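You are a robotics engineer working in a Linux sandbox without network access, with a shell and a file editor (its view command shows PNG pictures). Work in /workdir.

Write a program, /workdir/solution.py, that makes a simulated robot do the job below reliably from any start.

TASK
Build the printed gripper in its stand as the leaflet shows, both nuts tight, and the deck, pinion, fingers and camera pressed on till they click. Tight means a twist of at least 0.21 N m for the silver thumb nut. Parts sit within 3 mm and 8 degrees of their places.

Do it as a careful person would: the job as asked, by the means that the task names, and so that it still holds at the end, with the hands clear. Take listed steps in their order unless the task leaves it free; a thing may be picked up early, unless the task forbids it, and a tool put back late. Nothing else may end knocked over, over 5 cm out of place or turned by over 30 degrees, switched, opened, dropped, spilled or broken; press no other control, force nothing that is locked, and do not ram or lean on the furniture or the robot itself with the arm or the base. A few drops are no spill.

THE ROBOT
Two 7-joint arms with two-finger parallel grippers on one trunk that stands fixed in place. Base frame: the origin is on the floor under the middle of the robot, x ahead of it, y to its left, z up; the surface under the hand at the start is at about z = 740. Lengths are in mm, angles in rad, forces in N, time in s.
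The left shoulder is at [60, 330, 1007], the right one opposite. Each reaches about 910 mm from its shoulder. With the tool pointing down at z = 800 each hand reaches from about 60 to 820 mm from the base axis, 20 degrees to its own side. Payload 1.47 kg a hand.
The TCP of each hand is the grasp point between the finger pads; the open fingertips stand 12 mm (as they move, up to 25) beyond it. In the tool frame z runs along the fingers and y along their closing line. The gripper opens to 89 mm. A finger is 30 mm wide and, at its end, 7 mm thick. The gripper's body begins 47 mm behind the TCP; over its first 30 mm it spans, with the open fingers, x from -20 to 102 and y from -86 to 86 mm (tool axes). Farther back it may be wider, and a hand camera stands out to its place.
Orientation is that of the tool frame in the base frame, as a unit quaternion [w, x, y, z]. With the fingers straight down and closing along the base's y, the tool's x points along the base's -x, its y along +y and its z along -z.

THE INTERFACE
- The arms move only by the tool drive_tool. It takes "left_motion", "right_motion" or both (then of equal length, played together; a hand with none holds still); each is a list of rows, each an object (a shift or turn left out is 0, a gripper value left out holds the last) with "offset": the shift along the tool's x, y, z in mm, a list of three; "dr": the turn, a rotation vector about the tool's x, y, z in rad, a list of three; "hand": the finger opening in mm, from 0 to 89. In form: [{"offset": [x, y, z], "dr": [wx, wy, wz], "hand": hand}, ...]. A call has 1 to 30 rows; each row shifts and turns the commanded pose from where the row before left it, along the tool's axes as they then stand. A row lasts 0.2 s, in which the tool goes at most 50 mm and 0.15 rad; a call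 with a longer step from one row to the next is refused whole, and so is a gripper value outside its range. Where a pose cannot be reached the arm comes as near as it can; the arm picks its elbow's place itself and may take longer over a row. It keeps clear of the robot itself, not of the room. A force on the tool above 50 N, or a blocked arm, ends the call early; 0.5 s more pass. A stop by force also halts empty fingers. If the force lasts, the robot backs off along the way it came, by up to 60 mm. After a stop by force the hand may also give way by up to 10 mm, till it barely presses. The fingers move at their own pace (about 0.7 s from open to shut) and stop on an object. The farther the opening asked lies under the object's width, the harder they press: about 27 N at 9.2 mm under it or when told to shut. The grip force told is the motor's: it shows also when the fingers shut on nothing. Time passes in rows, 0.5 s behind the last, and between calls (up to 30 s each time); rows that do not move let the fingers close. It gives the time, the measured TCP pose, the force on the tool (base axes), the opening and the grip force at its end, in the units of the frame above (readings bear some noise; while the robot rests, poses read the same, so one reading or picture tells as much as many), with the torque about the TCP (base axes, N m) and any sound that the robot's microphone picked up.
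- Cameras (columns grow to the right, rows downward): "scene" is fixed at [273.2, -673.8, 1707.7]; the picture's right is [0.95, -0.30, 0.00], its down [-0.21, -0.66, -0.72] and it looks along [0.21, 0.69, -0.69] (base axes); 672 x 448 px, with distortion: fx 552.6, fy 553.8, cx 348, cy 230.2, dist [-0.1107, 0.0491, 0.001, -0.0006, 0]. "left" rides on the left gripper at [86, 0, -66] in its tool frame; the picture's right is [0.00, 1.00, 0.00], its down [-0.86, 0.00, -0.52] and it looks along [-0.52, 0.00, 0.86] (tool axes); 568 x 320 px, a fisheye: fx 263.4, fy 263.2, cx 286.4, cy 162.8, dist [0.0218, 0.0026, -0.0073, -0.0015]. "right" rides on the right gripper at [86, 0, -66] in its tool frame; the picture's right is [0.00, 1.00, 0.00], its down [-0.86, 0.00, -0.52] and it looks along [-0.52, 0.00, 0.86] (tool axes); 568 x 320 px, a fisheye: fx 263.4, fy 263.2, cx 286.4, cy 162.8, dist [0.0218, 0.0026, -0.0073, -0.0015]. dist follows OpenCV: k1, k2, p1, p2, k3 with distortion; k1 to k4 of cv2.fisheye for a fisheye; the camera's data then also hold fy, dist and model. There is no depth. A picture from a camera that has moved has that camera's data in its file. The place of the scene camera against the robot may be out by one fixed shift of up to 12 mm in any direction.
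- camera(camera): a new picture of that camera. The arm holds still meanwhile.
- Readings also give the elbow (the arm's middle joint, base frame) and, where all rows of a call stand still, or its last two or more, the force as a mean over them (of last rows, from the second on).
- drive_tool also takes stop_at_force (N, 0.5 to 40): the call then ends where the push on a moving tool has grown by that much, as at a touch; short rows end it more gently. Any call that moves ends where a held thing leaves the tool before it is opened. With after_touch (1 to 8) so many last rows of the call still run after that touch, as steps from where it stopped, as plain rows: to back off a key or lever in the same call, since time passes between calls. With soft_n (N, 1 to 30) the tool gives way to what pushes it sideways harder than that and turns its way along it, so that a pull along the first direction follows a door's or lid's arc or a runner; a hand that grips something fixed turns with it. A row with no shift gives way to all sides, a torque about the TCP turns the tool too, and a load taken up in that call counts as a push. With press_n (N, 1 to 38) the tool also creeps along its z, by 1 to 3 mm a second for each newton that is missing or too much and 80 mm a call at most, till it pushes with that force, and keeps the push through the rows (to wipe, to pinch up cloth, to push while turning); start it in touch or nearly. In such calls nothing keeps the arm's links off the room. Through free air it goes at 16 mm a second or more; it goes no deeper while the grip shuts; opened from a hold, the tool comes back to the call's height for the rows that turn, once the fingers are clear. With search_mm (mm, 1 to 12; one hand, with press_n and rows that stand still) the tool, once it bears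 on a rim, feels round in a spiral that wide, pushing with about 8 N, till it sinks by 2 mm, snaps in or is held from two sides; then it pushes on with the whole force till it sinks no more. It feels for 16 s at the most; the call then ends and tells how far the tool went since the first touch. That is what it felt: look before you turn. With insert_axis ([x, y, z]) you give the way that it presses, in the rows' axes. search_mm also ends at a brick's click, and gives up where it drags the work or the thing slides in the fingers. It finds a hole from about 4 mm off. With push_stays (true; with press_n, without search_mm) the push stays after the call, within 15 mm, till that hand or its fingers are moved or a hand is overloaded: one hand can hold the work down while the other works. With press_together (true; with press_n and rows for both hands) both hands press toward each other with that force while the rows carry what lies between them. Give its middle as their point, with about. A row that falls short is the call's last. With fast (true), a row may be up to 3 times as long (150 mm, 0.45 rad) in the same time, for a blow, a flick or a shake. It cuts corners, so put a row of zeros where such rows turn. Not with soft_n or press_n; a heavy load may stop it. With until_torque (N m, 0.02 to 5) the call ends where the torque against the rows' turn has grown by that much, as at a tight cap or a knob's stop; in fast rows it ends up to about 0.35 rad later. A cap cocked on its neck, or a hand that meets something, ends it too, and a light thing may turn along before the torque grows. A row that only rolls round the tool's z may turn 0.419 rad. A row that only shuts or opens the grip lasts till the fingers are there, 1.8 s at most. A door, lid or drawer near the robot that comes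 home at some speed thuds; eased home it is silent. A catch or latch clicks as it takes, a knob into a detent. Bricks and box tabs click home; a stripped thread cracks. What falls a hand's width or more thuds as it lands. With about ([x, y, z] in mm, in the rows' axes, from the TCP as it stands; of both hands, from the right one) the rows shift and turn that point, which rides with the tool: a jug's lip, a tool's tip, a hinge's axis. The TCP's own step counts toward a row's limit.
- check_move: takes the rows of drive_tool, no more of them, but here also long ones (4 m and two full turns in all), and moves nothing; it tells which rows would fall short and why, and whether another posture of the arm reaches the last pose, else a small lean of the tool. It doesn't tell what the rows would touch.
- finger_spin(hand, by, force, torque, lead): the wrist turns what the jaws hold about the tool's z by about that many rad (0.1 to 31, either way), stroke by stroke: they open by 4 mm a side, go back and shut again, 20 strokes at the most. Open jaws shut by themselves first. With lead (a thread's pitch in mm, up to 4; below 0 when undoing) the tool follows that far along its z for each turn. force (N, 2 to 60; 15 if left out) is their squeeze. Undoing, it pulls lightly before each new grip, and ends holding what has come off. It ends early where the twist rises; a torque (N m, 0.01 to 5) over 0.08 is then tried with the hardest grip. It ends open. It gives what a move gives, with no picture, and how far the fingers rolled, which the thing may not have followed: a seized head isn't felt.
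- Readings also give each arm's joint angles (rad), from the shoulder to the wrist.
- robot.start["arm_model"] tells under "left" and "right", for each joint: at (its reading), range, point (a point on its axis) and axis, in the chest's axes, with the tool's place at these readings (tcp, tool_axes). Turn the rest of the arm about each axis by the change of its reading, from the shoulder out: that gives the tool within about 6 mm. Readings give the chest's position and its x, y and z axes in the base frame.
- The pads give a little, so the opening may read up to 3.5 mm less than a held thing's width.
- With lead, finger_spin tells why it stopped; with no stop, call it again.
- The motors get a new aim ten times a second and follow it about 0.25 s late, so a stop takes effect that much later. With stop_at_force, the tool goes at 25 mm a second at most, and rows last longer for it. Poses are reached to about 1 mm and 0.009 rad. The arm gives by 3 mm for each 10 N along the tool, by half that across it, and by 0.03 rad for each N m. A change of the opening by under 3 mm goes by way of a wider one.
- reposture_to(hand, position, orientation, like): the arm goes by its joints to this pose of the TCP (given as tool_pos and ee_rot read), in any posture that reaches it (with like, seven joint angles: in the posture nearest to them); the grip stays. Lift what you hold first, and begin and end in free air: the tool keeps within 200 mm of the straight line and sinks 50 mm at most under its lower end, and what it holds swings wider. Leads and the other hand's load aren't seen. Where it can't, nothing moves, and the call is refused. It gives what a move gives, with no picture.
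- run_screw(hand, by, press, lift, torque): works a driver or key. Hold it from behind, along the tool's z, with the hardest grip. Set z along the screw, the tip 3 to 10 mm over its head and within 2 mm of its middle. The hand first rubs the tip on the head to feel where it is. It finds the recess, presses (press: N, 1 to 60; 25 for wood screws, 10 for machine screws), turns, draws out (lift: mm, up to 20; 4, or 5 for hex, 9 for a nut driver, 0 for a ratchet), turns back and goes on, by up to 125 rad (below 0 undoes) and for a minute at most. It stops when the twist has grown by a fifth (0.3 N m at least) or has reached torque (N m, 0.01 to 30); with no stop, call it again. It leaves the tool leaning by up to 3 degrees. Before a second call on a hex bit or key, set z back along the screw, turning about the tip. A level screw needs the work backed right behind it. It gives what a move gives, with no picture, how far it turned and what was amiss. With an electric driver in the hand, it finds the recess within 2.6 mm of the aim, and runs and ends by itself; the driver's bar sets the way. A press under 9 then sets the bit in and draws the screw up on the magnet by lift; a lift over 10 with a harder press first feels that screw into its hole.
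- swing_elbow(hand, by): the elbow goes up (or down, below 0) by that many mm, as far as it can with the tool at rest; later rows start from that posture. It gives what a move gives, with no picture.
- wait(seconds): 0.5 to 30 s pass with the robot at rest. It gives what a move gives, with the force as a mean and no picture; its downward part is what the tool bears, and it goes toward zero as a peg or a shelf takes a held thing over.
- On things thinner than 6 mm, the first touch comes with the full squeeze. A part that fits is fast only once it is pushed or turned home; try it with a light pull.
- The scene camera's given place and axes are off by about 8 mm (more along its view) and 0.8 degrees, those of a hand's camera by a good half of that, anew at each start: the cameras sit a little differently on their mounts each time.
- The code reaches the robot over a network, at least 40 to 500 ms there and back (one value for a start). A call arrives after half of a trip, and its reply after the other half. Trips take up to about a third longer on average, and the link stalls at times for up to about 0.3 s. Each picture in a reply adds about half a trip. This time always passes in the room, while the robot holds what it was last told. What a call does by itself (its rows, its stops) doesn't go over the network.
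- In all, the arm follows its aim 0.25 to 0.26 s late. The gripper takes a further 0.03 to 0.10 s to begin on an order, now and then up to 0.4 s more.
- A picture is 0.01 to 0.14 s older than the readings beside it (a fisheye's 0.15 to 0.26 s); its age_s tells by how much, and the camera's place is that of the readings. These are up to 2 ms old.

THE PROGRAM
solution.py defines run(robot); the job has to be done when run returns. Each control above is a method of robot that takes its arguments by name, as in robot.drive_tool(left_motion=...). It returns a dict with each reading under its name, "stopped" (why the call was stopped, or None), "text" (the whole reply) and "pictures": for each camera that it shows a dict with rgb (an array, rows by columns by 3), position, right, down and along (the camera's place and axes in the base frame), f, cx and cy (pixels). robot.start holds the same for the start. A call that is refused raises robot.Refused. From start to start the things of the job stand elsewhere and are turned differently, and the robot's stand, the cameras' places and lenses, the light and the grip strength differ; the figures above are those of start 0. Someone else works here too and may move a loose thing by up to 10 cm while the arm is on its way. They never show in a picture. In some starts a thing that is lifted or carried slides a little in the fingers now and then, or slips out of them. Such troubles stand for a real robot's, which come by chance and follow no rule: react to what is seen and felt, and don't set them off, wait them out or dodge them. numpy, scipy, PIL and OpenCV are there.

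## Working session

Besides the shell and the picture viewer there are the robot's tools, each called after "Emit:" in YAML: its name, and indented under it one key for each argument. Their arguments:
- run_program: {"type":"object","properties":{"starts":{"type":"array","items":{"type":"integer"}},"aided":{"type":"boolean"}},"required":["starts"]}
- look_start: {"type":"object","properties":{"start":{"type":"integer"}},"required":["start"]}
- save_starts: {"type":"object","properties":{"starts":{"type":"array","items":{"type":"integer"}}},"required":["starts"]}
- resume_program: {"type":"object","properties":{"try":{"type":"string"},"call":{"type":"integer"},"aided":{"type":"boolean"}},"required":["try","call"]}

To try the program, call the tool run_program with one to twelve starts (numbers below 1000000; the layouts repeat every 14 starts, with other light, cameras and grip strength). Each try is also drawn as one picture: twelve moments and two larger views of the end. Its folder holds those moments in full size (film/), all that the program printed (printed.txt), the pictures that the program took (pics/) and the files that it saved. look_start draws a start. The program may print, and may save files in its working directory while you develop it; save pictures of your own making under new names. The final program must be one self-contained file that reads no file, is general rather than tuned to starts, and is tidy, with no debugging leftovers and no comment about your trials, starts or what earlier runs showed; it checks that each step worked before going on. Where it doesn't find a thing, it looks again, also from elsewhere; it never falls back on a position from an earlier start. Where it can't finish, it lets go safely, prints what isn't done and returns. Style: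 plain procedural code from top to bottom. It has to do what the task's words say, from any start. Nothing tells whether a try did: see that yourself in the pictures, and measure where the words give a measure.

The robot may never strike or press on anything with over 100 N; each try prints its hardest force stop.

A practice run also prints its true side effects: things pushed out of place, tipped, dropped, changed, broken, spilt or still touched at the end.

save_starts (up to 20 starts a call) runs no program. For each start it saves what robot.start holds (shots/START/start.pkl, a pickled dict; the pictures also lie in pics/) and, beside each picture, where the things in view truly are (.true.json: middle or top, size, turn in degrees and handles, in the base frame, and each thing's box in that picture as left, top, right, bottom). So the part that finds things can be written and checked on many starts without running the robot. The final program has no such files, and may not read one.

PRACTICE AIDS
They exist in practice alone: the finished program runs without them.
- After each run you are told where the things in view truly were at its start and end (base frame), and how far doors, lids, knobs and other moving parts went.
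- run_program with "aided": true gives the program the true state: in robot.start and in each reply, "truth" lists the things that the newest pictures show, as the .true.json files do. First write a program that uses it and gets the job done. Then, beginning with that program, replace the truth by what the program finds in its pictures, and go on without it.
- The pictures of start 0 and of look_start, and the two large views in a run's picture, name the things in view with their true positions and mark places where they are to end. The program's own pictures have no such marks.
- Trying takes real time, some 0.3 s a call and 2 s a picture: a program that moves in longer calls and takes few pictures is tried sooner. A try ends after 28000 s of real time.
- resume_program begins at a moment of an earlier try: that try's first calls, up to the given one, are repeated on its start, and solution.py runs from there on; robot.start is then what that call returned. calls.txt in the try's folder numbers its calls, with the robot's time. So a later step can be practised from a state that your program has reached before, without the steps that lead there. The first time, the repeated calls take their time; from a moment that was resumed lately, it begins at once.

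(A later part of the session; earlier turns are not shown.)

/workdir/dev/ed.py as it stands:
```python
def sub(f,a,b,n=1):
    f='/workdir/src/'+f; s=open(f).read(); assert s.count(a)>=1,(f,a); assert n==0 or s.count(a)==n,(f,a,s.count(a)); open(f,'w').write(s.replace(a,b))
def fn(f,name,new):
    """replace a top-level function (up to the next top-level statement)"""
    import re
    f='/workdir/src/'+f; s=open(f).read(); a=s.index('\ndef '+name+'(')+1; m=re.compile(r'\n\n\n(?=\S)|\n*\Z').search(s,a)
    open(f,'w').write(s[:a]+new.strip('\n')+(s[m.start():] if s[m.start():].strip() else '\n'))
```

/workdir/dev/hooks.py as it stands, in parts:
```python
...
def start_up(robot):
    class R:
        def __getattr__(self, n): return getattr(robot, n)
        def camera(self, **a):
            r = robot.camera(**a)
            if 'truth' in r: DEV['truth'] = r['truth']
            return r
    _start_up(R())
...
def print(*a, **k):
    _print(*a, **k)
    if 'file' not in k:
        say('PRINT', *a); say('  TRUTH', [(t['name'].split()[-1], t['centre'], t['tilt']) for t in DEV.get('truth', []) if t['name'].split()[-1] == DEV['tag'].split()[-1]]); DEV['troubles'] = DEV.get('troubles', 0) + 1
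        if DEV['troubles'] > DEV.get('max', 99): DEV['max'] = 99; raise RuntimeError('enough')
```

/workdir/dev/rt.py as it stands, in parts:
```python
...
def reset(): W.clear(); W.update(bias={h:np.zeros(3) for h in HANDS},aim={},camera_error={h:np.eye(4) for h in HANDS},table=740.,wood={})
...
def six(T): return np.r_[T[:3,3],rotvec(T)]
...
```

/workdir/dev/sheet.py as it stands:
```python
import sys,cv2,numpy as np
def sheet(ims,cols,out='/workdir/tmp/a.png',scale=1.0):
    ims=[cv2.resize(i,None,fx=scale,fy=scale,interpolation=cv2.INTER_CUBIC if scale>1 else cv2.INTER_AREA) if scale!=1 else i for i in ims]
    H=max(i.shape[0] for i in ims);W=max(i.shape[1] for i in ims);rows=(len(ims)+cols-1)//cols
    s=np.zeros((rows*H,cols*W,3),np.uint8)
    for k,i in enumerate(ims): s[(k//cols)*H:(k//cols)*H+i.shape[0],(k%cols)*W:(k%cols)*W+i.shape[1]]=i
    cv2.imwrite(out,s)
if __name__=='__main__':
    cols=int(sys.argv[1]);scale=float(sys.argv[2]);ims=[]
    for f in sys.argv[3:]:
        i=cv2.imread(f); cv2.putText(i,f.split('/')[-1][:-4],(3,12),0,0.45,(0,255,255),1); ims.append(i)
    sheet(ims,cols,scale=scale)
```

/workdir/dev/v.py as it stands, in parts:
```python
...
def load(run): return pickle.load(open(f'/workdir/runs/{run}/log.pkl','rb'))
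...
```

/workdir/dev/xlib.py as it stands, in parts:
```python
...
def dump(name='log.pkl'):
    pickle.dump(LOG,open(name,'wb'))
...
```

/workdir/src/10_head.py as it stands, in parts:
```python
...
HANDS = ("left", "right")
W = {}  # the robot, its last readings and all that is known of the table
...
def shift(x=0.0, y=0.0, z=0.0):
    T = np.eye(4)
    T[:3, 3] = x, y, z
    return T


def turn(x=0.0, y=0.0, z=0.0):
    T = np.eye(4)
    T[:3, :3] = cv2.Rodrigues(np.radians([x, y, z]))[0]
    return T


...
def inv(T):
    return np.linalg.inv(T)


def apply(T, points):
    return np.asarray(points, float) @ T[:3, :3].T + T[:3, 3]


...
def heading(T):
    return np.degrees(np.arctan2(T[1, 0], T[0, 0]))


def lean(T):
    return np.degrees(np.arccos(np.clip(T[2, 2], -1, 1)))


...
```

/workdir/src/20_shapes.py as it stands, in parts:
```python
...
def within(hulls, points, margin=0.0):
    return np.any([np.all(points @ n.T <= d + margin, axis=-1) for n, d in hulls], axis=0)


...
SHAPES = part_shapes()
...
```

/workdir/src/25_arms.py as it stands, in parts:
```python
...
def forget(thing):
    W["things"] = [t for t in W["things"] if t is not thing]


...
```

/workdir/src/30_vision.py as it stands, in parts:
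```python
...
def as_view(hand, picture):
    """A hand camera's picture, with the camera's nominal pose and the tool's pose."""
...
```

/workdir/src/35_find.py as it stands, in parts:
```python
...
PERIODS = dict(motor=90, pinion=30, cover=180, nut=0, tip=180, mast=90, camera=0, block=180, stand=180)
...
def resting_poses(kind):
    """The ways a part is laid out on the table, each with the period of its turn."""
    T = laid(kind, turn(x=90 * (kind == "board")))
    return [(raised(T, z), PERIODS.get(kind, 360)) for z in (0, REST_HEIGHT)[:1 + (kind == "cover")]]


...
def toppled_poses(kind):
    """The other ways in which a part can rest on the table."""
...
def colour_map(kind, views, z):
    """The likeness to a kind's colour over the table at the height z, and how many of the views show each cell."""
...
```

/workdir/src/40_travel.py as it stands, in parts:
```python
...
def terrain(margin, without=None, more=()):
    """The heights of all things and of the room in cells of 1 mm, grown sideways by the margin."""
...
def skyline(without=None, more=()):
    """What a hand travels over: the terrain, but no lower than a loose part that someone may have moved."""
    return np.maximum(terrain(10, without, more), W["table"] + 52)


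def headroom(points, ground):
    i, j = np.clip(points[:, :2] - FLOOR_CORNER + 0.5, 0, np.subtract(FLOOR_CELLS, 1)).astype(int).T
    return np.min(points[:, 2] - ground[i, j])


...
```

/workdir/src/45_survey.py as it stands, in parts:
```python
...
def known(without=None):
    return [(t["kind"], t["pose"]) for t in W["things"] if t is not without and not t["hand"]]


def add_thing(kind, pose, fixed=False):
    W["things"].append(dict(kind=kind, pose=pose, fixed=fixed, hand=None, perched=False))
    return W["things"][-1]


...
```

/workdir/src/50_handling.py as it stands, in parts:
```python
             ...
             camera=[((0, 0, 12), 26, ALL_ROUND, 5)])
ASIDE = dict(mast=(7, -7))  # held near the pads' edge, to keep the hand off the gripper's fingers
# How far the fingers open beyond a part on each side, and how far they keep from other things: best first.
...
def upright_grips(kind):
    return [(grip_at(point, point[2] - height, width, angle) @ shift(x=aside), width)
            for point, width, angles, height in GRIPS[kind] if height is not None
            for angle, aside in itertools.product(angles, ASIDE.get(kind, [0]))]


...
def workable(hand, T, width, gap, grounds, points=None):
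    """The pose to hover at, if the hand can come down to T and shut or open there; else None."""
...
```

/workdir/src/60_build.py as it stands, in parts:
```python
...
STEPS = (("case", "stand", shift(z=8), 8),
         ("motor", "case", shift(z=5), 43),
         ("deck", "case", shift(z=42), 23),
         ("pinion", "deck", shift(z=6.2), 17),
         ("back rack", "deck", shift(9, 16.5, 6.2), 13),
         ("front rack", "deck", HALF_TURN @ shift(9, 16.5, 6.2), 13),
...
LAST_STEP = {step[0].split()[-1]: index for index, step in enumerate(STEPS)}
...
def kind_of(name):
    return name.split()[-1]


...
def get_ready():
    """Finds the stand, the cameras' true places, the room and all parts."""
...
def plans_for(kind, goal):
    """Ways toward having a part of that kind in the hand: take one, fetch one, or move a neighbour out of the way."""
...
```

View /workdir/runs/027_start110/film.png

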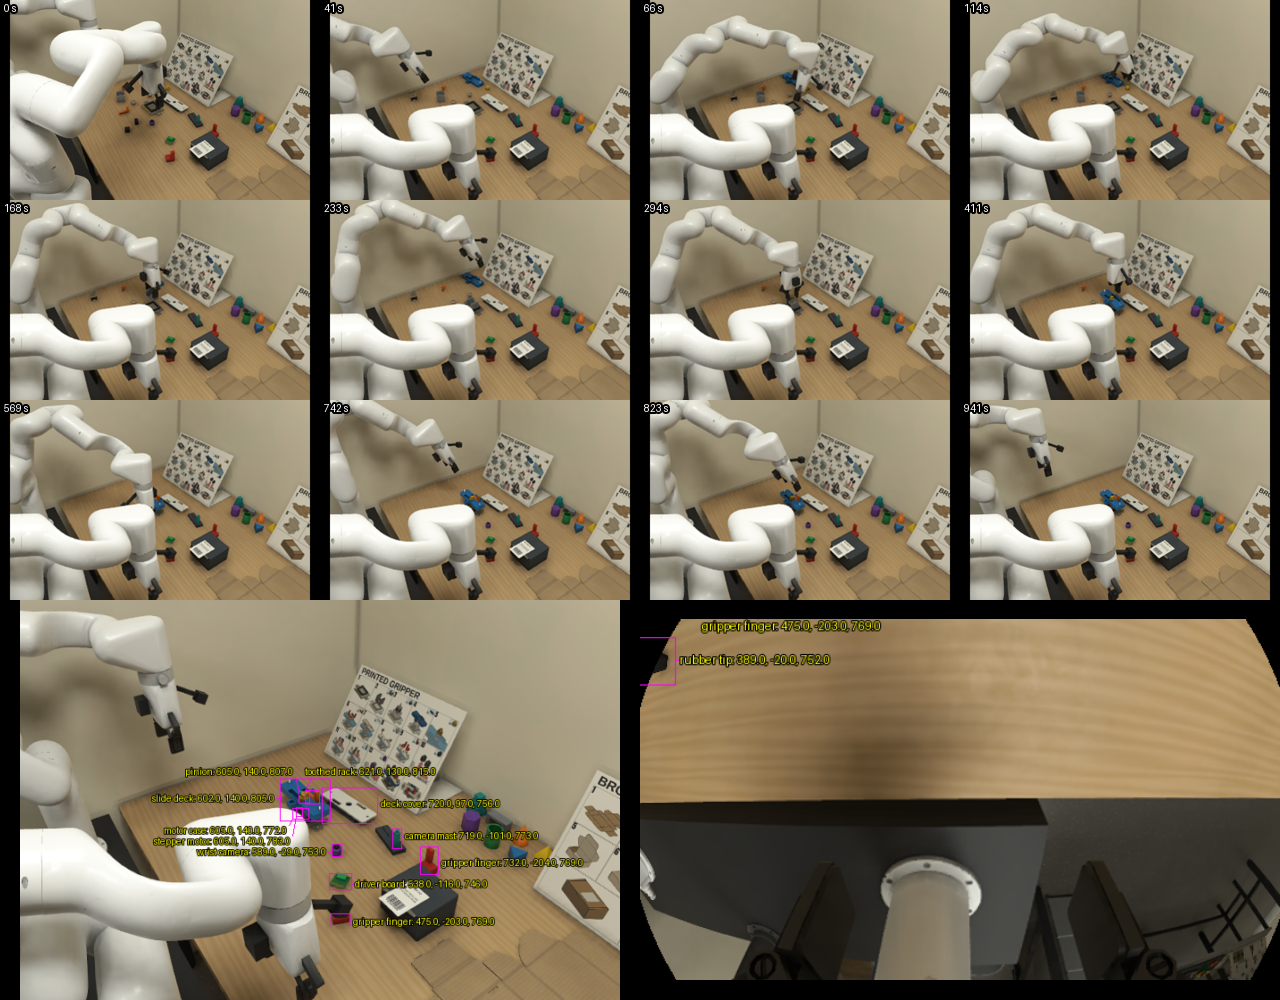

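View /workdir/runs/027_start112/film.png

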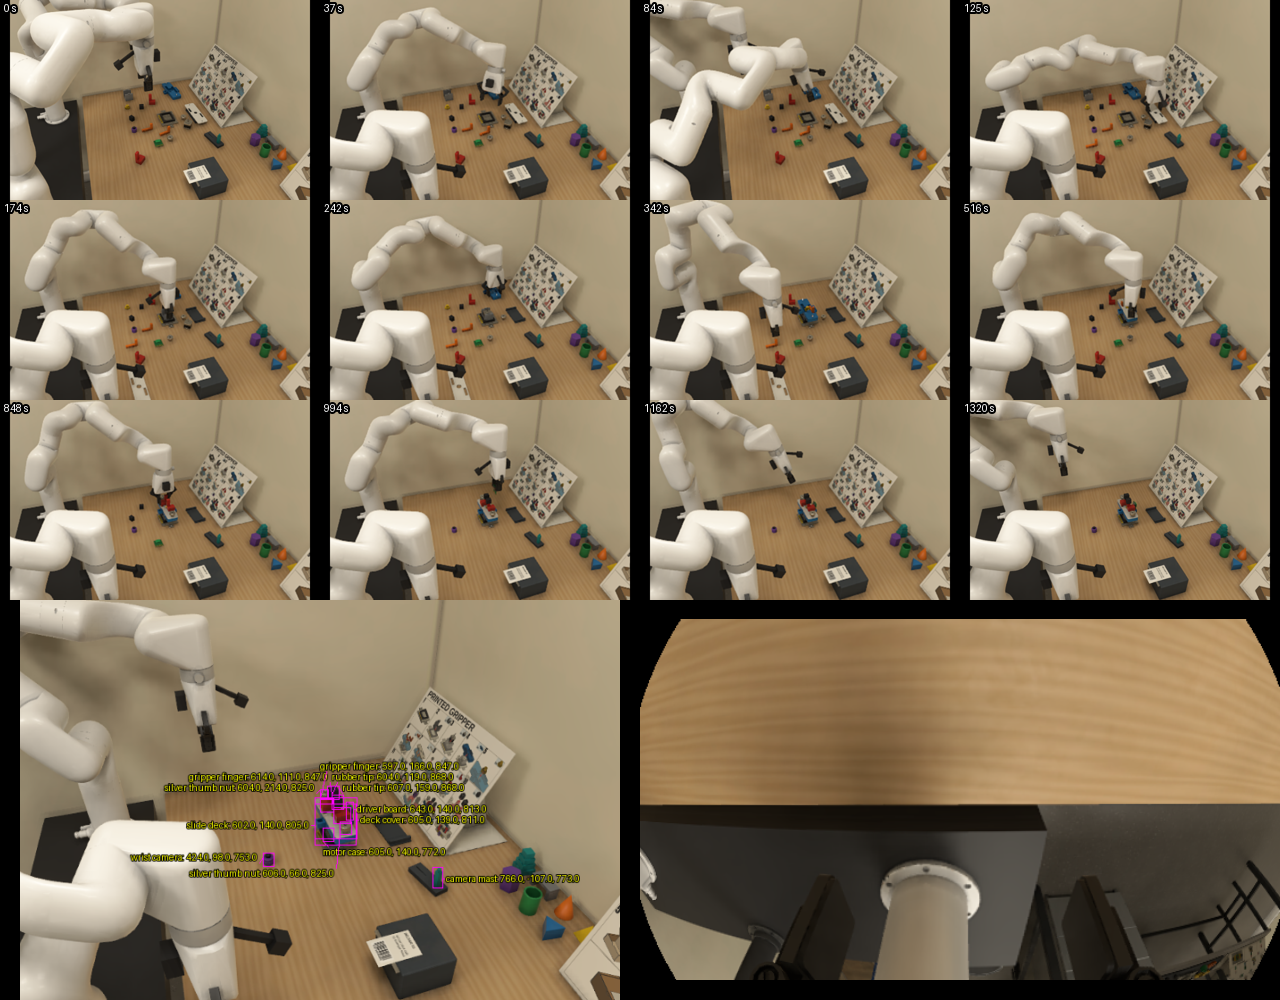

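```bash
cd /workdir; ls runs/027_start112 runs/027_start112/pics | head -40; ls runs/027_start112/pics | wc -l; cat runs/027_start112/pics/$(ls runs/027_start112/pics | grep json | sed -n 5p); ls dev; cat dev/m6.py
```

```text
runs/027_start112:
calls.txt
film
film.png
pics
printed.txt
solution.py

runs/027_start112/pics:
000_left.json
000_left.png
000_right.json
000_right.png
000_scene.json
000_scene.png
004_right.json
004_right.png
007_right.json
007_right.png
011_right.json
011_right.png
016_left.json
016_left.png
019_left.json
019_left.png
023_left.json
023_left.png
026_left.json
026_left.png
030_left.json
030_left.png
033_left.json
033_left.png
037_left.json
037_left.png
040_left.json
040_left.png
044_left.json
044_left.png
048_left.json
314
{"position": [635.8, -130.2, 1026.1], "right": [-0.0016, -1.0, -0.0014], "down": [-0.987, 0.0013, 0.1608], "along": [-0.1608, 0.0017, -0.987], "f": 263.4, "cx": 286.4, "cy": 162.8, "fy": 263.2, "dist": [0.0218, 0.0026, -0.0073, -0.0015], "model": "fisheye", "age_s": 0.208}NOTES.md
arm.py
build.sh
c1.py
c2.py
c3.py
c4.py
c5.py
c6.py
c7.py
c8.py
dims.py
drops.py
drops_021.py
e1.py
e2.py
e3.py
ed.py
f1.py
f2.py
f3.py
f4.py
f5.py
f6.py
fit1.pkl
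fit2.pkl
fit3.pkl
fitdev.py
g1.py
g2.py
g3.py
g4.py
g5.py
g6.py
geo.py
go.sh
h1.py
h2.py
hooks.py
k1.py
k2.py
k3.py
k4.py
k5.py
k6.py
k7.py
k8.py
k9.py
lg.sh
m1.py
m2.py
m3.py
m4.py
m5.py
m6.py
m7.py
m8.py
m9.py
models0.py
n1.py
n2.py
n3.py
n4.py
ortho.py
rt.py
sheet.py
v.py
v2.py
vw.py
x1.py
x2.py
x3.py
xlib.py
"""offline: make_room + plan of every step from the ready states of runs"""
from rt import *
import rt,time,sys,gzip
def fake_take(thing,plan): return True
def fake_down(thing,landing,T): out.append('<'+thing['kind']+'>'); thing['pose']=landing
rt.take=fake_take; rt.set_down=fake_down
for run in sys.argv[1:]:
    reset(); W.update(pickle.load(gzip.open(glob.glob(f'/workdir/runs/{run}/state_*_ready.pkl.gz')[0]))); W['room']=W['room'].astype(np.float32)
    W['room'][:,int(W['stand'][1,3]+345-FLOOR_CORNER[1]):]=2740; grown_room.cache_clear()
    W["read"]=pickle.load(open(f'/workdir/shots/0/start.pkl','rb')); B=W['built']
    out=[]; t0=time.time()
    for name,sup,off,depth in STEPS:
        kind=kind_of(name); goal=B[sup]['pose']@off
        if name in('case','deck'): t=time.time(); make_room(); out.append(f'room{time.time()-t:.0f}s')
        for _ in range(4):
            th,p=next((p for p in plans_for(kind,goal) if p[1]),(loose_parts(kind)[0],None))
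            if p is None or 'landing' not in p: out.append(kind[:3]+(':NONE' if p is None else '')); break
            out.append(f"[{th['kind']} {p['hand'][0]} t{lean(th['pose']@p['grip']@DOWN):.0f}]"); th["pose"]=p["landing"][0]
        th.update(pose=goal,fixed=True); B[name]=th
    print(run,*out,f'{time.time()-t0:.0f}s',flush=True)
```

```bash
cd /workdir
cat dev/rt.py; ls runs/027_start112/pics | grep png | head -30 | tr '\n' ' '; head -70 runs/027_start112/calls.txt | tr '\n' ';'; cat runs/027_start112/calls.txt | sed -n '480,530p' | tr '\n' ';'
```

```text
"""dev: load the run-time code with stubs, and logged pictures as views"""
import glob,pickle,json,os
os.environ['OMP_NUM_THREADS']='1'
for _f in sorted(glob.glob('/workdir/src/[0-9]*.py')): exec(compile(open(_f).read(),_f,'exec'))
from sheet import sheet
np.set_printoptions(precision=2,suppress=True,linewidth=170)
def reset(): W.clear(); W.update(bias={h:np.zeros(3) for h in HANDS},aim={},camera_error={h:np.eye(4) for h in HANDS},table=740.,wood={})
def setread(h,p,R,w):
    q=Rotation.from_matrix(R).as_quat(); W.setdefault('read',{}).update({h+'_tool_pos':p,h+'_ee_rot':[q[3],*q[:3]],h+'_grip_width':w})
if 'tool_pose' not in globals():
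    def tool_pose(h):
        q=W['read'][h+'_ee_rot']; T=shift(*W['read'][h+'_tool_pos']); T[:3,:3]=Rotation.from_quat([*q[1:],q[0]]).as_matrix(); return T
    def opening_of(h): return W['read'][h+'_grip_width']
def logview(d):
    h=d['hand']; setread(h,*d['poses'][h],d['w'][h]); v=as_view(h,d); v['tag']=d['tag']; return v
def startviews(s):
    st=pickle.load(open(f'/workdir/shots/{s}/start.pkl','rb')); W['read']=st
    return [dict(as_view(h,st['pictures'][h]),tag='start_'+h) for h in HANDS]
def loadlog(run): return [logview(d) for d in pickle.load(open(f'/workdir/runs/{run}/log.pkl','rb')) if d['hand']!='scene']
def truepose(t):
    k=t['name'].split()[-1]; s=SHAPES[k]; R=turn(z=t['yaw'])@(turn(x=90) if t['tilt']==90 else np.eye(4))
    T=shift(*t['centre'])@R@shift(*-s['middle']); 
    if k not in('cover','mast'): T[2,3]+=740-apply(T,s['corners'])[:,2].min()
    return k,T
def truths(s):
    T={}
    for c in ['left','right','scene']:
        for t in json.load(open(f'/workdir/shots/{s%14}/pics/000_{c}.true.json'))['things']: T[(t['name'],tuple(t['centre']))]=t
    return [truepose(t) for t in T.values()]
def draw(view,things,out=None,gamma=.7,others=(),pad=16):
    o=view['rgb'][:,:,::-1]; U=[pixels(view,apply(inv(camera_pose(view))@T,visible_edges(k,T,view,others)[0])) for k,T in things]
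    A=np.vstack(U) if U else np.zeros((0,2))
    if out and len(A): c=(A.min(0)+A.max(0))/2;k=out/(np.ptp(A,axis=0).max()+pad);size=(out,out)
    else: c=np.array([284,160]);k=1.5;size=(852,480)
    M=np.array([[-k,0,size[0]/2+k*c[0]],[0,-k,size[1]/2+k*c[1]]])
    o=(255*(np.clip(cv2.warpAffine(o,M,size,flags=cv2.INTER_CUBIC),0,255)/255)**gamma).astype(np.uint8)
    for u in A@M[:,:2].T+M[:,2]: cv2.circle(o,tuple(np.round(u*8).astype(int)),6,(0,255,0),-1,cv2.LINE_AA,3)
    cv2.putText(o,view.get('tag',''),(3,14),0,0.45,(0,255,255),1); return o
def loadrun(run):
    d=pickle.load(open(f'/workdir/runs/{run}/log.pkl','rb')); reset(); W.update(d['W']); W['room']=W['room'].astype(np.float32); W.setdefault('fallen',set()); W.setdefault('mistaken',[]); [t.setdefault('perched',False) for t in W['things']]
    if d['views'] is None:
        d['views']=[]
        with open(f'/workdir/runs/{run}/views.pkl','rb') as f:
            while f.peek(1): d['views'].append(pickle.load(f))
    for v in d['views']: v['tone']=np.sqrt(v['rgb'].astype(np.float32)*255)
    return d['views']
def six(T): return np.r_[T[:3,3],rotvec(T)]
def loadcal(s):
    A=loadrun(f'005_start{s}'); S,W['camera_error']=pickle.load(open(f'/workdir/tmp/cal{s}.pkl','rb')); W['table']=S[2,3]; W['wood']={}; W['stand']=S
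    for v in A:
        for k in [k for k in v if k in('grid','tints') or isinstance(k,tuple)]: del v[k]
    return [v for v in A if 'survey' in v['tag']],A
000_left.png 000_right.png 000_scene.png 004_right.png 007_right.png 011_right.png 016_left.png 019_left.png 023_left.png 026_left.png 030_left.png 033_left.png 037_left.png 040_left.png 044_left.png 048_left.png 051_left.png 055_left.png 058_left.png 063_right.png 067_right.png 070_right.png 077_left.png 083_left.png 088_left.png 098_left.png 104_left.png 110_left.png 120_left.png 126_left.png 1 4.6 s reposture_to;2 5.7 s wait;3 5.8 s camera;4 7.3 s reposture_to;5 8.5 s wait;6 8.6 s camera;7 10.3 s reposture_to;8 11.5 s wait;9 11.6 s camera;10 14.4 s reposture_to;11 17.9 s reposture_to;12 19.0 s wait;13 19.2 s camera;14 20.8 s reposture_to;15 21.9 s wait;16 22.0 s camera;17 23.9 s reposture_to;18 25.0 s wait;19 25.1 s camera;20 26.6 s reposture_to;21 27.8 s wait;22 27.9 s camera;23 29.6 s reposture_to;24 30.7 s wait;25 30.9 s camera;26 32.5 s reposture_to;27 33.6 s wait;28 33.7 s camera;29 37.4 s reposture_to;30 38.6 s wait;31 38.7 s camera;32 40.7 s reposture_to;33 41.9 s wait;34 42.0 s camera;35 43.9 s reposture_to;36 45.0 s wait;37 45.2 s camera;38 48.8 s reposture_to;39 49.9 s wait;40 50.0 s camera;41 51.8 s reposture_to;42 52.9 s wait;43 53.0 s camera;44 54.9 s reposture_to;45 56.1 s wait;46 56.2 s camera;47 58.3 s reposture_to;48 59.5 s wait;49 59.6 s camera;50 63.2 s reposture_to;51 66.2 s reposture_to;52 67.3 s wait;53 67.4 s camera;54 69.4 s reposture_to;55 70.5 s wait;56 70.6 s camera;57 72.6 s reposture_to;58 73.7 s wait;59 73.8 s camera;60 84.3 s drive_tool;61 87.2 s reposture_to;62 91.0 s reposture_to;63 92.1 s wait;64 92.2 s camera;65 93.8 s drive_tool;66 97.5 s drive_tool;67 98.5 s drive_tool;68 99.6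 s wait;69 99.7 s camera;70 101.8 s drive_tool;480 1033.6 s reposture_to;481 1034.4 s drive_tool;482 1035.2 s reposture_to;483 1036.3 s drive_tool;484 1037.1 s drive_tool;485 1038.3 s drive_tool;486 1041.3 s reposture_to;487 1043.3 s reposture_to;488 1044.4 s wait;489 1044.5 s camera;490 1046.2 s reposture_to;491 1047.4 s wait;492 1047.5 s camera;493 1049.2 s reposture_to;494 1050.3 s wait;495 1050.4 s camera;496 1053.0 s reposture_to;497 1055.8 s reposture_to;498 1056.9 s wait;499 1057.0 s camera;500 1059.2 s reposture_to;501 1060.3 s wait;502 1060.4 s camera;503 1062.1 s reposture_to;504 1063.2 s wait;505 1063.4 s camera;506 1064.9 s reposture_to;507 1066.0 s wait;508 1066.1 s camera;509 1068.6 s reposture_to;510 1069.7 s wait;511 1069.8 s camera;512 1071.5 s reposture_to;513 1072.6 s wait;514 1072.7 s camera;515 1081.8 s reposture_to;516 1082.6 s drive_tool;517 1083.5 s reposture_to;518 1084.3 s drive_tool;519 1085.3 s drive_tool;520 1086.1 s drive_tool;521 1087.7 s reposture_to;522 1089.9 s reposture_to;523 1091.1 s wait;524 1091.2 s camera;525 1092.8 s reposture_to;526 1094.0 s wait;527 1094.1 s camera;528 1095.8 s reposture_to;529 1097.0 s wait;530 1097.1 s camera;
```

```bash
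cd /workdir; cat >> dev/rt.py <<'E'
def picviews(run,sel=slice(None),opening=89):
    out=[]
    for f in sorted(f for f in glob.glob(f'/workdir/runs/{run}/pics/*.png') if '/000_' not in f)[sel]:
        h=f.split('_')[-1][:-4]; p=json.load(open(f[:-3]+'json')); p['rgb']=cv2.imread(f)[:,:,::-1].copy()
        W['read'][h+'_grip_width']=opening; out.append(dict(as_view(h,p),tag=f.split('/')[-1][:-4]))
    return out
def ready_from_pics(run):
    """replays get_ready on the pictures of a final-build run"""
    global survey_views,look_at
    class R: start=pickle.load(open('/workdir/shots/0/start.pkl','rb'))
    W.clear(); start_up(R); V=picviews(run,slice(0,19)); a,b=survey_views,look_at
    close={h:[v for v in V[9:] if v['hand']==h] for h in HANDS}; close['left']=close['left'][:7]
    survey_views=lambda o=0:V[:9]; look_at=lambda h,*x:close[h].pop(0) if close[h] else None
    get_ready(); survey_views,look_at=a,b
    return V
def roommap(extra=()):
    g=terrain(1); o=cv2.applyColorMap(np.clip((g-W['table'])*2,0,255).astype(np.uint8),cv2.COLORMAP_VIRIDIS)
    return np.ascontiguousarray(o[::-1,::-1])
E
cd dev; cat > p1.py <<'E'
from rt import *
import sys,gzip
run=sys.argv[1]; V=ready_from_pics(run)
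print(W['wall'],W['leaflet'],six(W['stand']))
for t in W['things']: print(t['kind'],t['pose'][:3,3].round(1),round(heading(t['pose'])),round(lean(t['pose'])),round(t.get('score',0),2))
pickle.dump({k:v for k,v in W.items() if k not in('robot','read')},gzip.open(f'/workdir/runs/{run}/state_59_ready.pkl.gz','wb'))
wood,_=colour_map('wood',V[:9],0)
cv2.imwrite(f'/workdir/tmp/o_{run}.png',np.hstack([cv2.resize(roommap(),(875,665)),cv2.resize(np.dstack([(wood[::-1,::-1]*255).astype(np.uint8)]*3),(875,665))]))
E
python3 p1.py 027_start112 > ../tmp/a.txt & python3 p1.py 027_start110 > ../tmp/b.txt; wait; cat ../tmp/a.txt ../tmp/b.txt
```

```text
486.0 834.0 [604.08 140.63 739.95   0.     0.   -89.84]
stand [604.1 140.6 739.9] -90 0 0
case [451.1 391.5 739.9] 92 0 0.72
finger [567.9 297.9 739.9] -103 0 0.72
rack [484.2  83.9 739.9] 2 0 0.7
tip [429.6 186.7 739.9] 28 0 0.7
cover [754.8 123.7 754.2] 92 0 0.69
deck [708.5 379.5 739.9] -84 0 0.68
board [508.8 -40.9 746.3] -180 90 0.67
pinion [426.6 293.8 739.9] 15 0 0.66
finger [407.6 -94.6 739.9] -45 0 0.66
tip [500.4 270.  739.9] 78 0 0.64
mast [ 766.  -105.8  743.9] 10 0 0.64
camera [423.1  98.4 739.9] -1 0 0.58
rack [558.4  36.4 739.9] 9 0 0.56
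block [758.5 -75.5 739.9] 103 0 0.69
nut [566.8 -14.3 739.9] -3 0 0.68
nut [681.6 112.5 739.9] -2 0 0.67
motor [680.2  47.8 739.9] 48 0 0.6
rest [754.8 123.7 739.9] 92 0 0
490.0 850.0 [605.86 141.01 739.96   0.     0.   -90.03]
stand [605.9 141.  740. ] -90 0 0
deck [758.8 379.  740. ] -84 0 0.85
cover [721.6  98.3 754.3] 96 0 0.78
tip [474.2  82.9 740. ] 157 0 0.78
tip [409.2  56.3 740. ] 64 0 0.76
rack [565.2 399.7 740. ] -134 0 0.73
board [ 521.8 -125.4  746.4] 119 90 0.73
pinion [780.  243.9 740. ] 13 0 0.71
block [728.2 -68.6 740. ] 77 0 0.7
case [502.6 311.6 740. ] 66 0 0.67
camera [535.4  32.5 740. ] -1 0 0.64
finger [ 475.7 -203.2  740. ] 68 0 0.63
nut [373.8 421.8 740. ] -1 0 0.61
rack [460.9 192.6 740. ] -12 0 0.6
finger [ 733.6 -204.1  740. ] 179 0 0.57
nut [539.5 230.3 740. ] -1 0 0.69
mast [ 721.5 -100.   744. ] 76 0 0.58
motor [856.3 355.7 740. ] 2 0 0.31
rest [721.6  98.3 740. ] 96 0 0
```

View /workdir/tmp/o_027_start112.png

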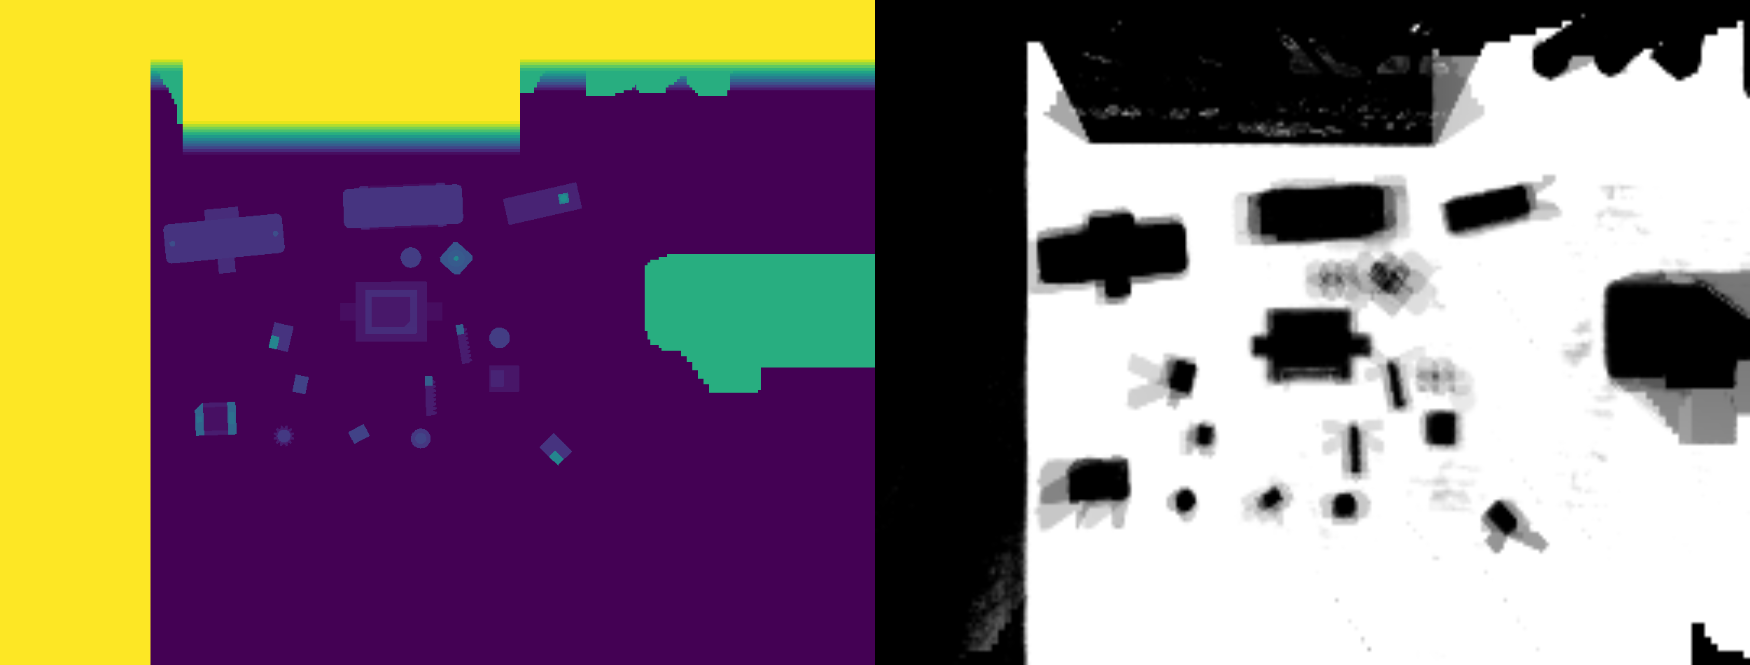

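```bash
cd /workdir/dev; python3 m6.py 027_start112; cat > p2.py <<'E'
"""margins of the hand at each goal: how often a grip is allowed with noisy built poses"""
from rt import *
import rt,sys,gzip
rng=np.random.default_rng(0)
run=sys.argv[1]
reset(); W.update(pickle.load(gzip.open(glob.glob(f'/workdir/runs/{run}/state_*_ready.pkl.gz')[0]))); W['room']=W['room'].astype(np.float32)
W["read"]=pickle.load(open(f'/workdir/shots/0/start.pkl','rb'))
base=[t for t in W['things'] if t['fixed']]
def ok(kind,goal,margin=1):
    skin=SHAPES[kind]['skin']; g=(terrain(margin),skyline())
    goals=[goal@turn(z=a) for a in range(0,360,PERIODS.get(kind,360) or 360)]
    return sorted({(round(w),round(heading(U@G))) for U in goals for G,w in upright_grips(kind) if workable('left',U@G,w,3.5,g,apply(inv(G),skin)) is not None})
W['things']=list(base); goals=dict(stand=W['stand'])
for name,on,off,_ in STEPS:
    goals[name]=goals[on]@off; k=kind_of(name)
    if k!='board': print(name,[len(ok(k,goals[name],m)) for m in (1,2,3,4,5,7)],ok(k,goals[name])[:6],flush=True)
    add_thing(k,goals[name],fixed=True)
E
python3 p2.py 027_start112
```

```text
027_start112 <rack> <cover> room1s cas mot room0s dec pin rac rac cov nut nut fin fin tip tip boa [mast r t15] mas cam 2s
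case [2, 2, 2, 2, 2, 2] [(56, -180), (56, 0)]
motor [2, 0, 0, 0, 0, 0] [(35, -90), (35, 90)]
deck [2, 2, 2, 2, 2, 2] [(54, -90), (54, 90)]
pinion [12, 12, 12, 12, 12, 12] [(16, -180), (16, -150), (16, -120), (16, -90), (16, -60), (16, -30)]
back rack [4, 4, 4, 4, 4, 2] [(8, -90), (8, 90), (12, -180), (12, 0)]
front rack [4, 4, 4, 4, 4, 2] [(8, -90), (8, 90), (12, -180), (12, 0)]
cover [2, 2, 2, 2, 2, 2] [(54, -90), (54, 90)]
right nut [12, 12, 12, 12, 12, 12] [(28, -180), (28, -150), (28, -120), (28, -90), (28, -60), (28, -30)]
left nut [12, 12, 12, 12, 12, 12] [(28, -180), (28, -150), (28, -120), (28, -90), (28, -60), (28, -30)]
right finger [2, 2, 2, 2, 2, 2] [(35, -90), (35, 90)]
left finger [2, 2, 2, 2, 2, 0] [(35, -90), (35, 90)]
right tip [4, 4, 4, 4, 4, 0] [(17, -180), (17, 0), (23, -90), (23, 90)]
left tip [4, 4, 4, 4, 2, 0] [(17, -180), (17, 0), (23, -90), (23, 90)]
mast [2, 0, 0, 0, 0, 0] [(12, -180), (12, 0)]
camera [8, 2, 2, 2, 2, 2] [(26, -180), (26, -150), (26, -90), (26, -30), (26, 0), (26, 30)]
```

```bash
cd /workdir/dev; cat > p3.py <<'E'
"""share of noisy built states in which a grip is allowed at each goal"""
from rt import *
import rt,sys,gzip
rng=np.random.default_rng(0)
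reset(); W.update(pickle.load(gzip.open(glob.glob(f'/workdir/runs/{sys.argv[1]}/state_*_ready.pkl.gz')[0]))); W['room']=W['room'].astype(np.float32)
W["read"]=pickle.load(open(f'/workdir/shots/0/start.pkl','rb'))
base=[t for t in W['things'] if t['fixed']]
def ok(kind,goal):
    skin=SHAPES[kind]['skin']; g=(terrain(1),skyline())
    goals=[goal@turn(z=a) for a in range(0,360,PERIODS.get(kind,360) or 360)]
    return any(workable('left',U@G,w,3.5,g,apply(inv(G),skin)) is not None for U in goals for G,w in upright_grips(kind))
bad={}; N=60; s=float(sys.argv[2])
for i in range(N):
    W['things']=list(base); P=dict(stand=W['stand'])
    for name,on,off,_ in STEPS:
        goal=P[on]@off; k=kind_of(name)
        if k!='board' and not ok(k,goal): bad[name]=bad.get(name,0)+1
        P[name]=shift(*rng.normal(0,s,2))@goal@turn(z=rng.normal(0,s*1.5)); add_thing(k,P[name],fixed=True)
print(sys.argv[1:],bad,'of',N)
E
python3 p3.py 027_start112 0.4 & python3 p3.py 024_start39 0.8; wait
python3 - <<'E'
from ed import *
sub('50_handling.py','ASIDE = dict(mast=(7, -7))','ASIDE = dict(mast=(7, -7, 9, -9, 12, -12))')
E
python3 p3.py 027_start112 0.4 & python3 p3.py 024_start39 0.8; wait; python3 p3.py 024_start41 0.8
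```

```text
['027_start112', '0.4'] {'mast': 5} of 60
['024_start39', '0.8'] {'mast': 15} of 60
['024_start39', '0.8'] {} of 60
['027_start112', '0.4'] {} of 60
['024_start41', '0.8'] {} of 60
```

```bash
cd /workdir/dev; cat > p4.py <<'E'
"""share of poses near the assembly without a plan. args: run upright|toppled N steps..."""
from rt import *
import rt,sys,gzip,time
run,mode,N=sys.argv[1],sys.argv[2],int(sys.argv[3]); only=sys.argv[4:]
reset(); W.update(pickle.load(gzip.open(glob.glob(f'/workdir/runs/{run}/state_*_ready.pkl.gz')[0]))); W['room']=W['room'].astype(np.float32)
W["read"]=pickle.load(open(f'/workdir/shots/0/start.pkl','rb'))
W['things']=[t for t in W['things'] if t['fixed']]; P=dict(stand=W['stand'])
for name,on,off,_ in STEPS:
    P[name]=goal=P[on]@off; k=kind_of(name); rng=np.random.default_rng(1)
    if name.replace(' ','') in only or not only and LAST_STEP[k]==[s[0] for s in STEPS].index(name):
        rests=[r[0] for r in (toppled_poses(k) if mode=='toppled' else resting_poses(k)[:1])]; bad=[]; t0=time.time(); n=0; worst=0
        while rests and n<N:
            R=SHAPES[k]['size'].max()/2; T=W['stand']@shift(rng.uniform(-105-R,105+R),rng.uniform(-70-R,70+R))@turn(z=rng.uniform(0,360))@rests[rng.integers(len(rests))]
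            pts=apply(T,SHAPES[k]['skin'])
            if any(within(SHAPES[kk]['hulls'],apply(inv(U),pts),1.5).any() for kk,U in known()): continue
            under=headroom(pts,terrain(0))<-1
            n+=1; th=add_thing(k,T); t=time.time()
            p=next((p for p in plans_for(k,goal) if p[1]),None); worst=max(worst,time.time()-t)
            if p is None: bad.append((*apply(inv(W['stand'])@T,SHAPES[k]['middle'])[:2].round().astype(int).tolist(),round(heading(inv(W['stand'])@T)),'U'*bool(under)))
            forget(th)
        print(name,len(bad),'of',n,'under',sum(b[3]=='U' for b in bad),f'{time.time()-t0:.0f}s worst {worst:.0f}s',bad[:9],flush=True)
    add_thing(k,goal,fixed=True)
E
timeout 560 python3 p4.py 027_start112 upright 50 > ../tmp/a.txt & timeout 560 python3 p4.py 027_start112 toppled 30 > ../tmp/b.txt; wait; cat ../tmp/a.txt; echo; cat ../tmp/b.txt
```

```text
case 0 of 50 under 0 1s worst 0s []
motor 0 of 50 under 0 1s worst 0s []
deck 0 of 50 under 0 1s worst 0s []
pinion 9 of 50 under 6 8s worst 1s [(-11, -61, 145, 'U'), (-71, -40, -90, ''), (4, -64, -136, ''), (94, -13, -148, 'U'), (-94, 22, 137, 'U'), (87, 22, -68, 'U'), (21, 57, -98, ''), (-91, -23, 34, 'U'), (91, -31, 8, 'U')]
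front rack 6 of 50 under 6 5s worst 0s [(87, -18, -162, 'U'), (104, -15, -148, 'U'), (-89, -24, 114, 'U'), (-82, -21, 83, 'U'), (-91, 2, 52, 'U'), (57, -43, 48, 'U')]
cover 0 of 50 under 0 5s worst 0s []
left nut 9 of 50 under 8 9s worst 1s [(-68, 23, -70, 'U'), (94, -13, -148, 'U'), (-60, 45, 76, ''), (-80, -21, 114, 'U'), (-93, 22, 137, 'U'), (87, 22, -68, 'U'), (81, -18, -9, 'U'), (25, 51, -133, 'U'), (-82, 2, 52, 'U')]
left finger 2 of 50 under 1 7s worst 0s [(4, -76, -136, ''), (-76, 28, -70, 'U')]
left tip 12 of 50 under 6 5s worst 0s [(-70, -39, -90, ''), (4, -63, -136, ''), (-103, 23, -53, ''), (93, -13, -148, 'U'), (-93, 22, 137, 'U'), (86, 22, -68, 'U'), (20, 56, -98, ''), (-88, -46, -158, ''), (85, 38, -143, '')]
board 9 of 50 under 7 7s worst 0s [(99, -14, -148, 'U'), (82, 69, -122, ''), (92, 24, -68, 'U'), (85, -20, -9, 'U'), (-2, 85, 103, ''), (96, -33, 8, 'U'), (94, -15, 30, 'U'), (-97, -6, 33, 'U'), (77, 52, -30, 'U')]
mast 1 of 50 under 0 3s worst 0s [(-3, -57, 48, '')]
camera 9 of 50 under 6 10s worst 0s [(-70, -39, -90, 'U'), (52, 56, 101, ''), (93, -13, -148, 'U'), (-93, 22, 137, 'U'), (87, 22, -68, 'U'), (20, 56, -98, ''), (85, 39, -143, ''), (17, -57, -17, 'U'), (-90, -23, 34, 'U')]

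case 0 of 30 under 0 35s worst 5s []
motor 0 of 30 under 0 40s worst 4s []
deck 0 of 30 under 0 42s worst 4s []
pinion 2 of 30 under 2 66s worst 6s [(-83, -3, -38, 'U'), (87, 22, 112, 'U')]
front rack 0 of 30 under 0 24s worst 2s []
cover 0 of 0 under 0 0s worst 0s []
left nut 2 of 30 under 1 43s worst 3s [(87, 22, -68, 'U'), (1, -81, 178, '')]
left finger 0 of 30 under 0 35s worst 2s []
left tip 1 of 30 under 1 30s worst 3s [(75, 30, 103, 'U')]
board 0 of 0 under 0 0s worst 0s []
mast 0 of 30 under 0 22s worst 1s []
camera 2 of 30 under 1 75s worst 4s [(75, 30, -77, 'U'), (-60, 45, 76, '')]
```

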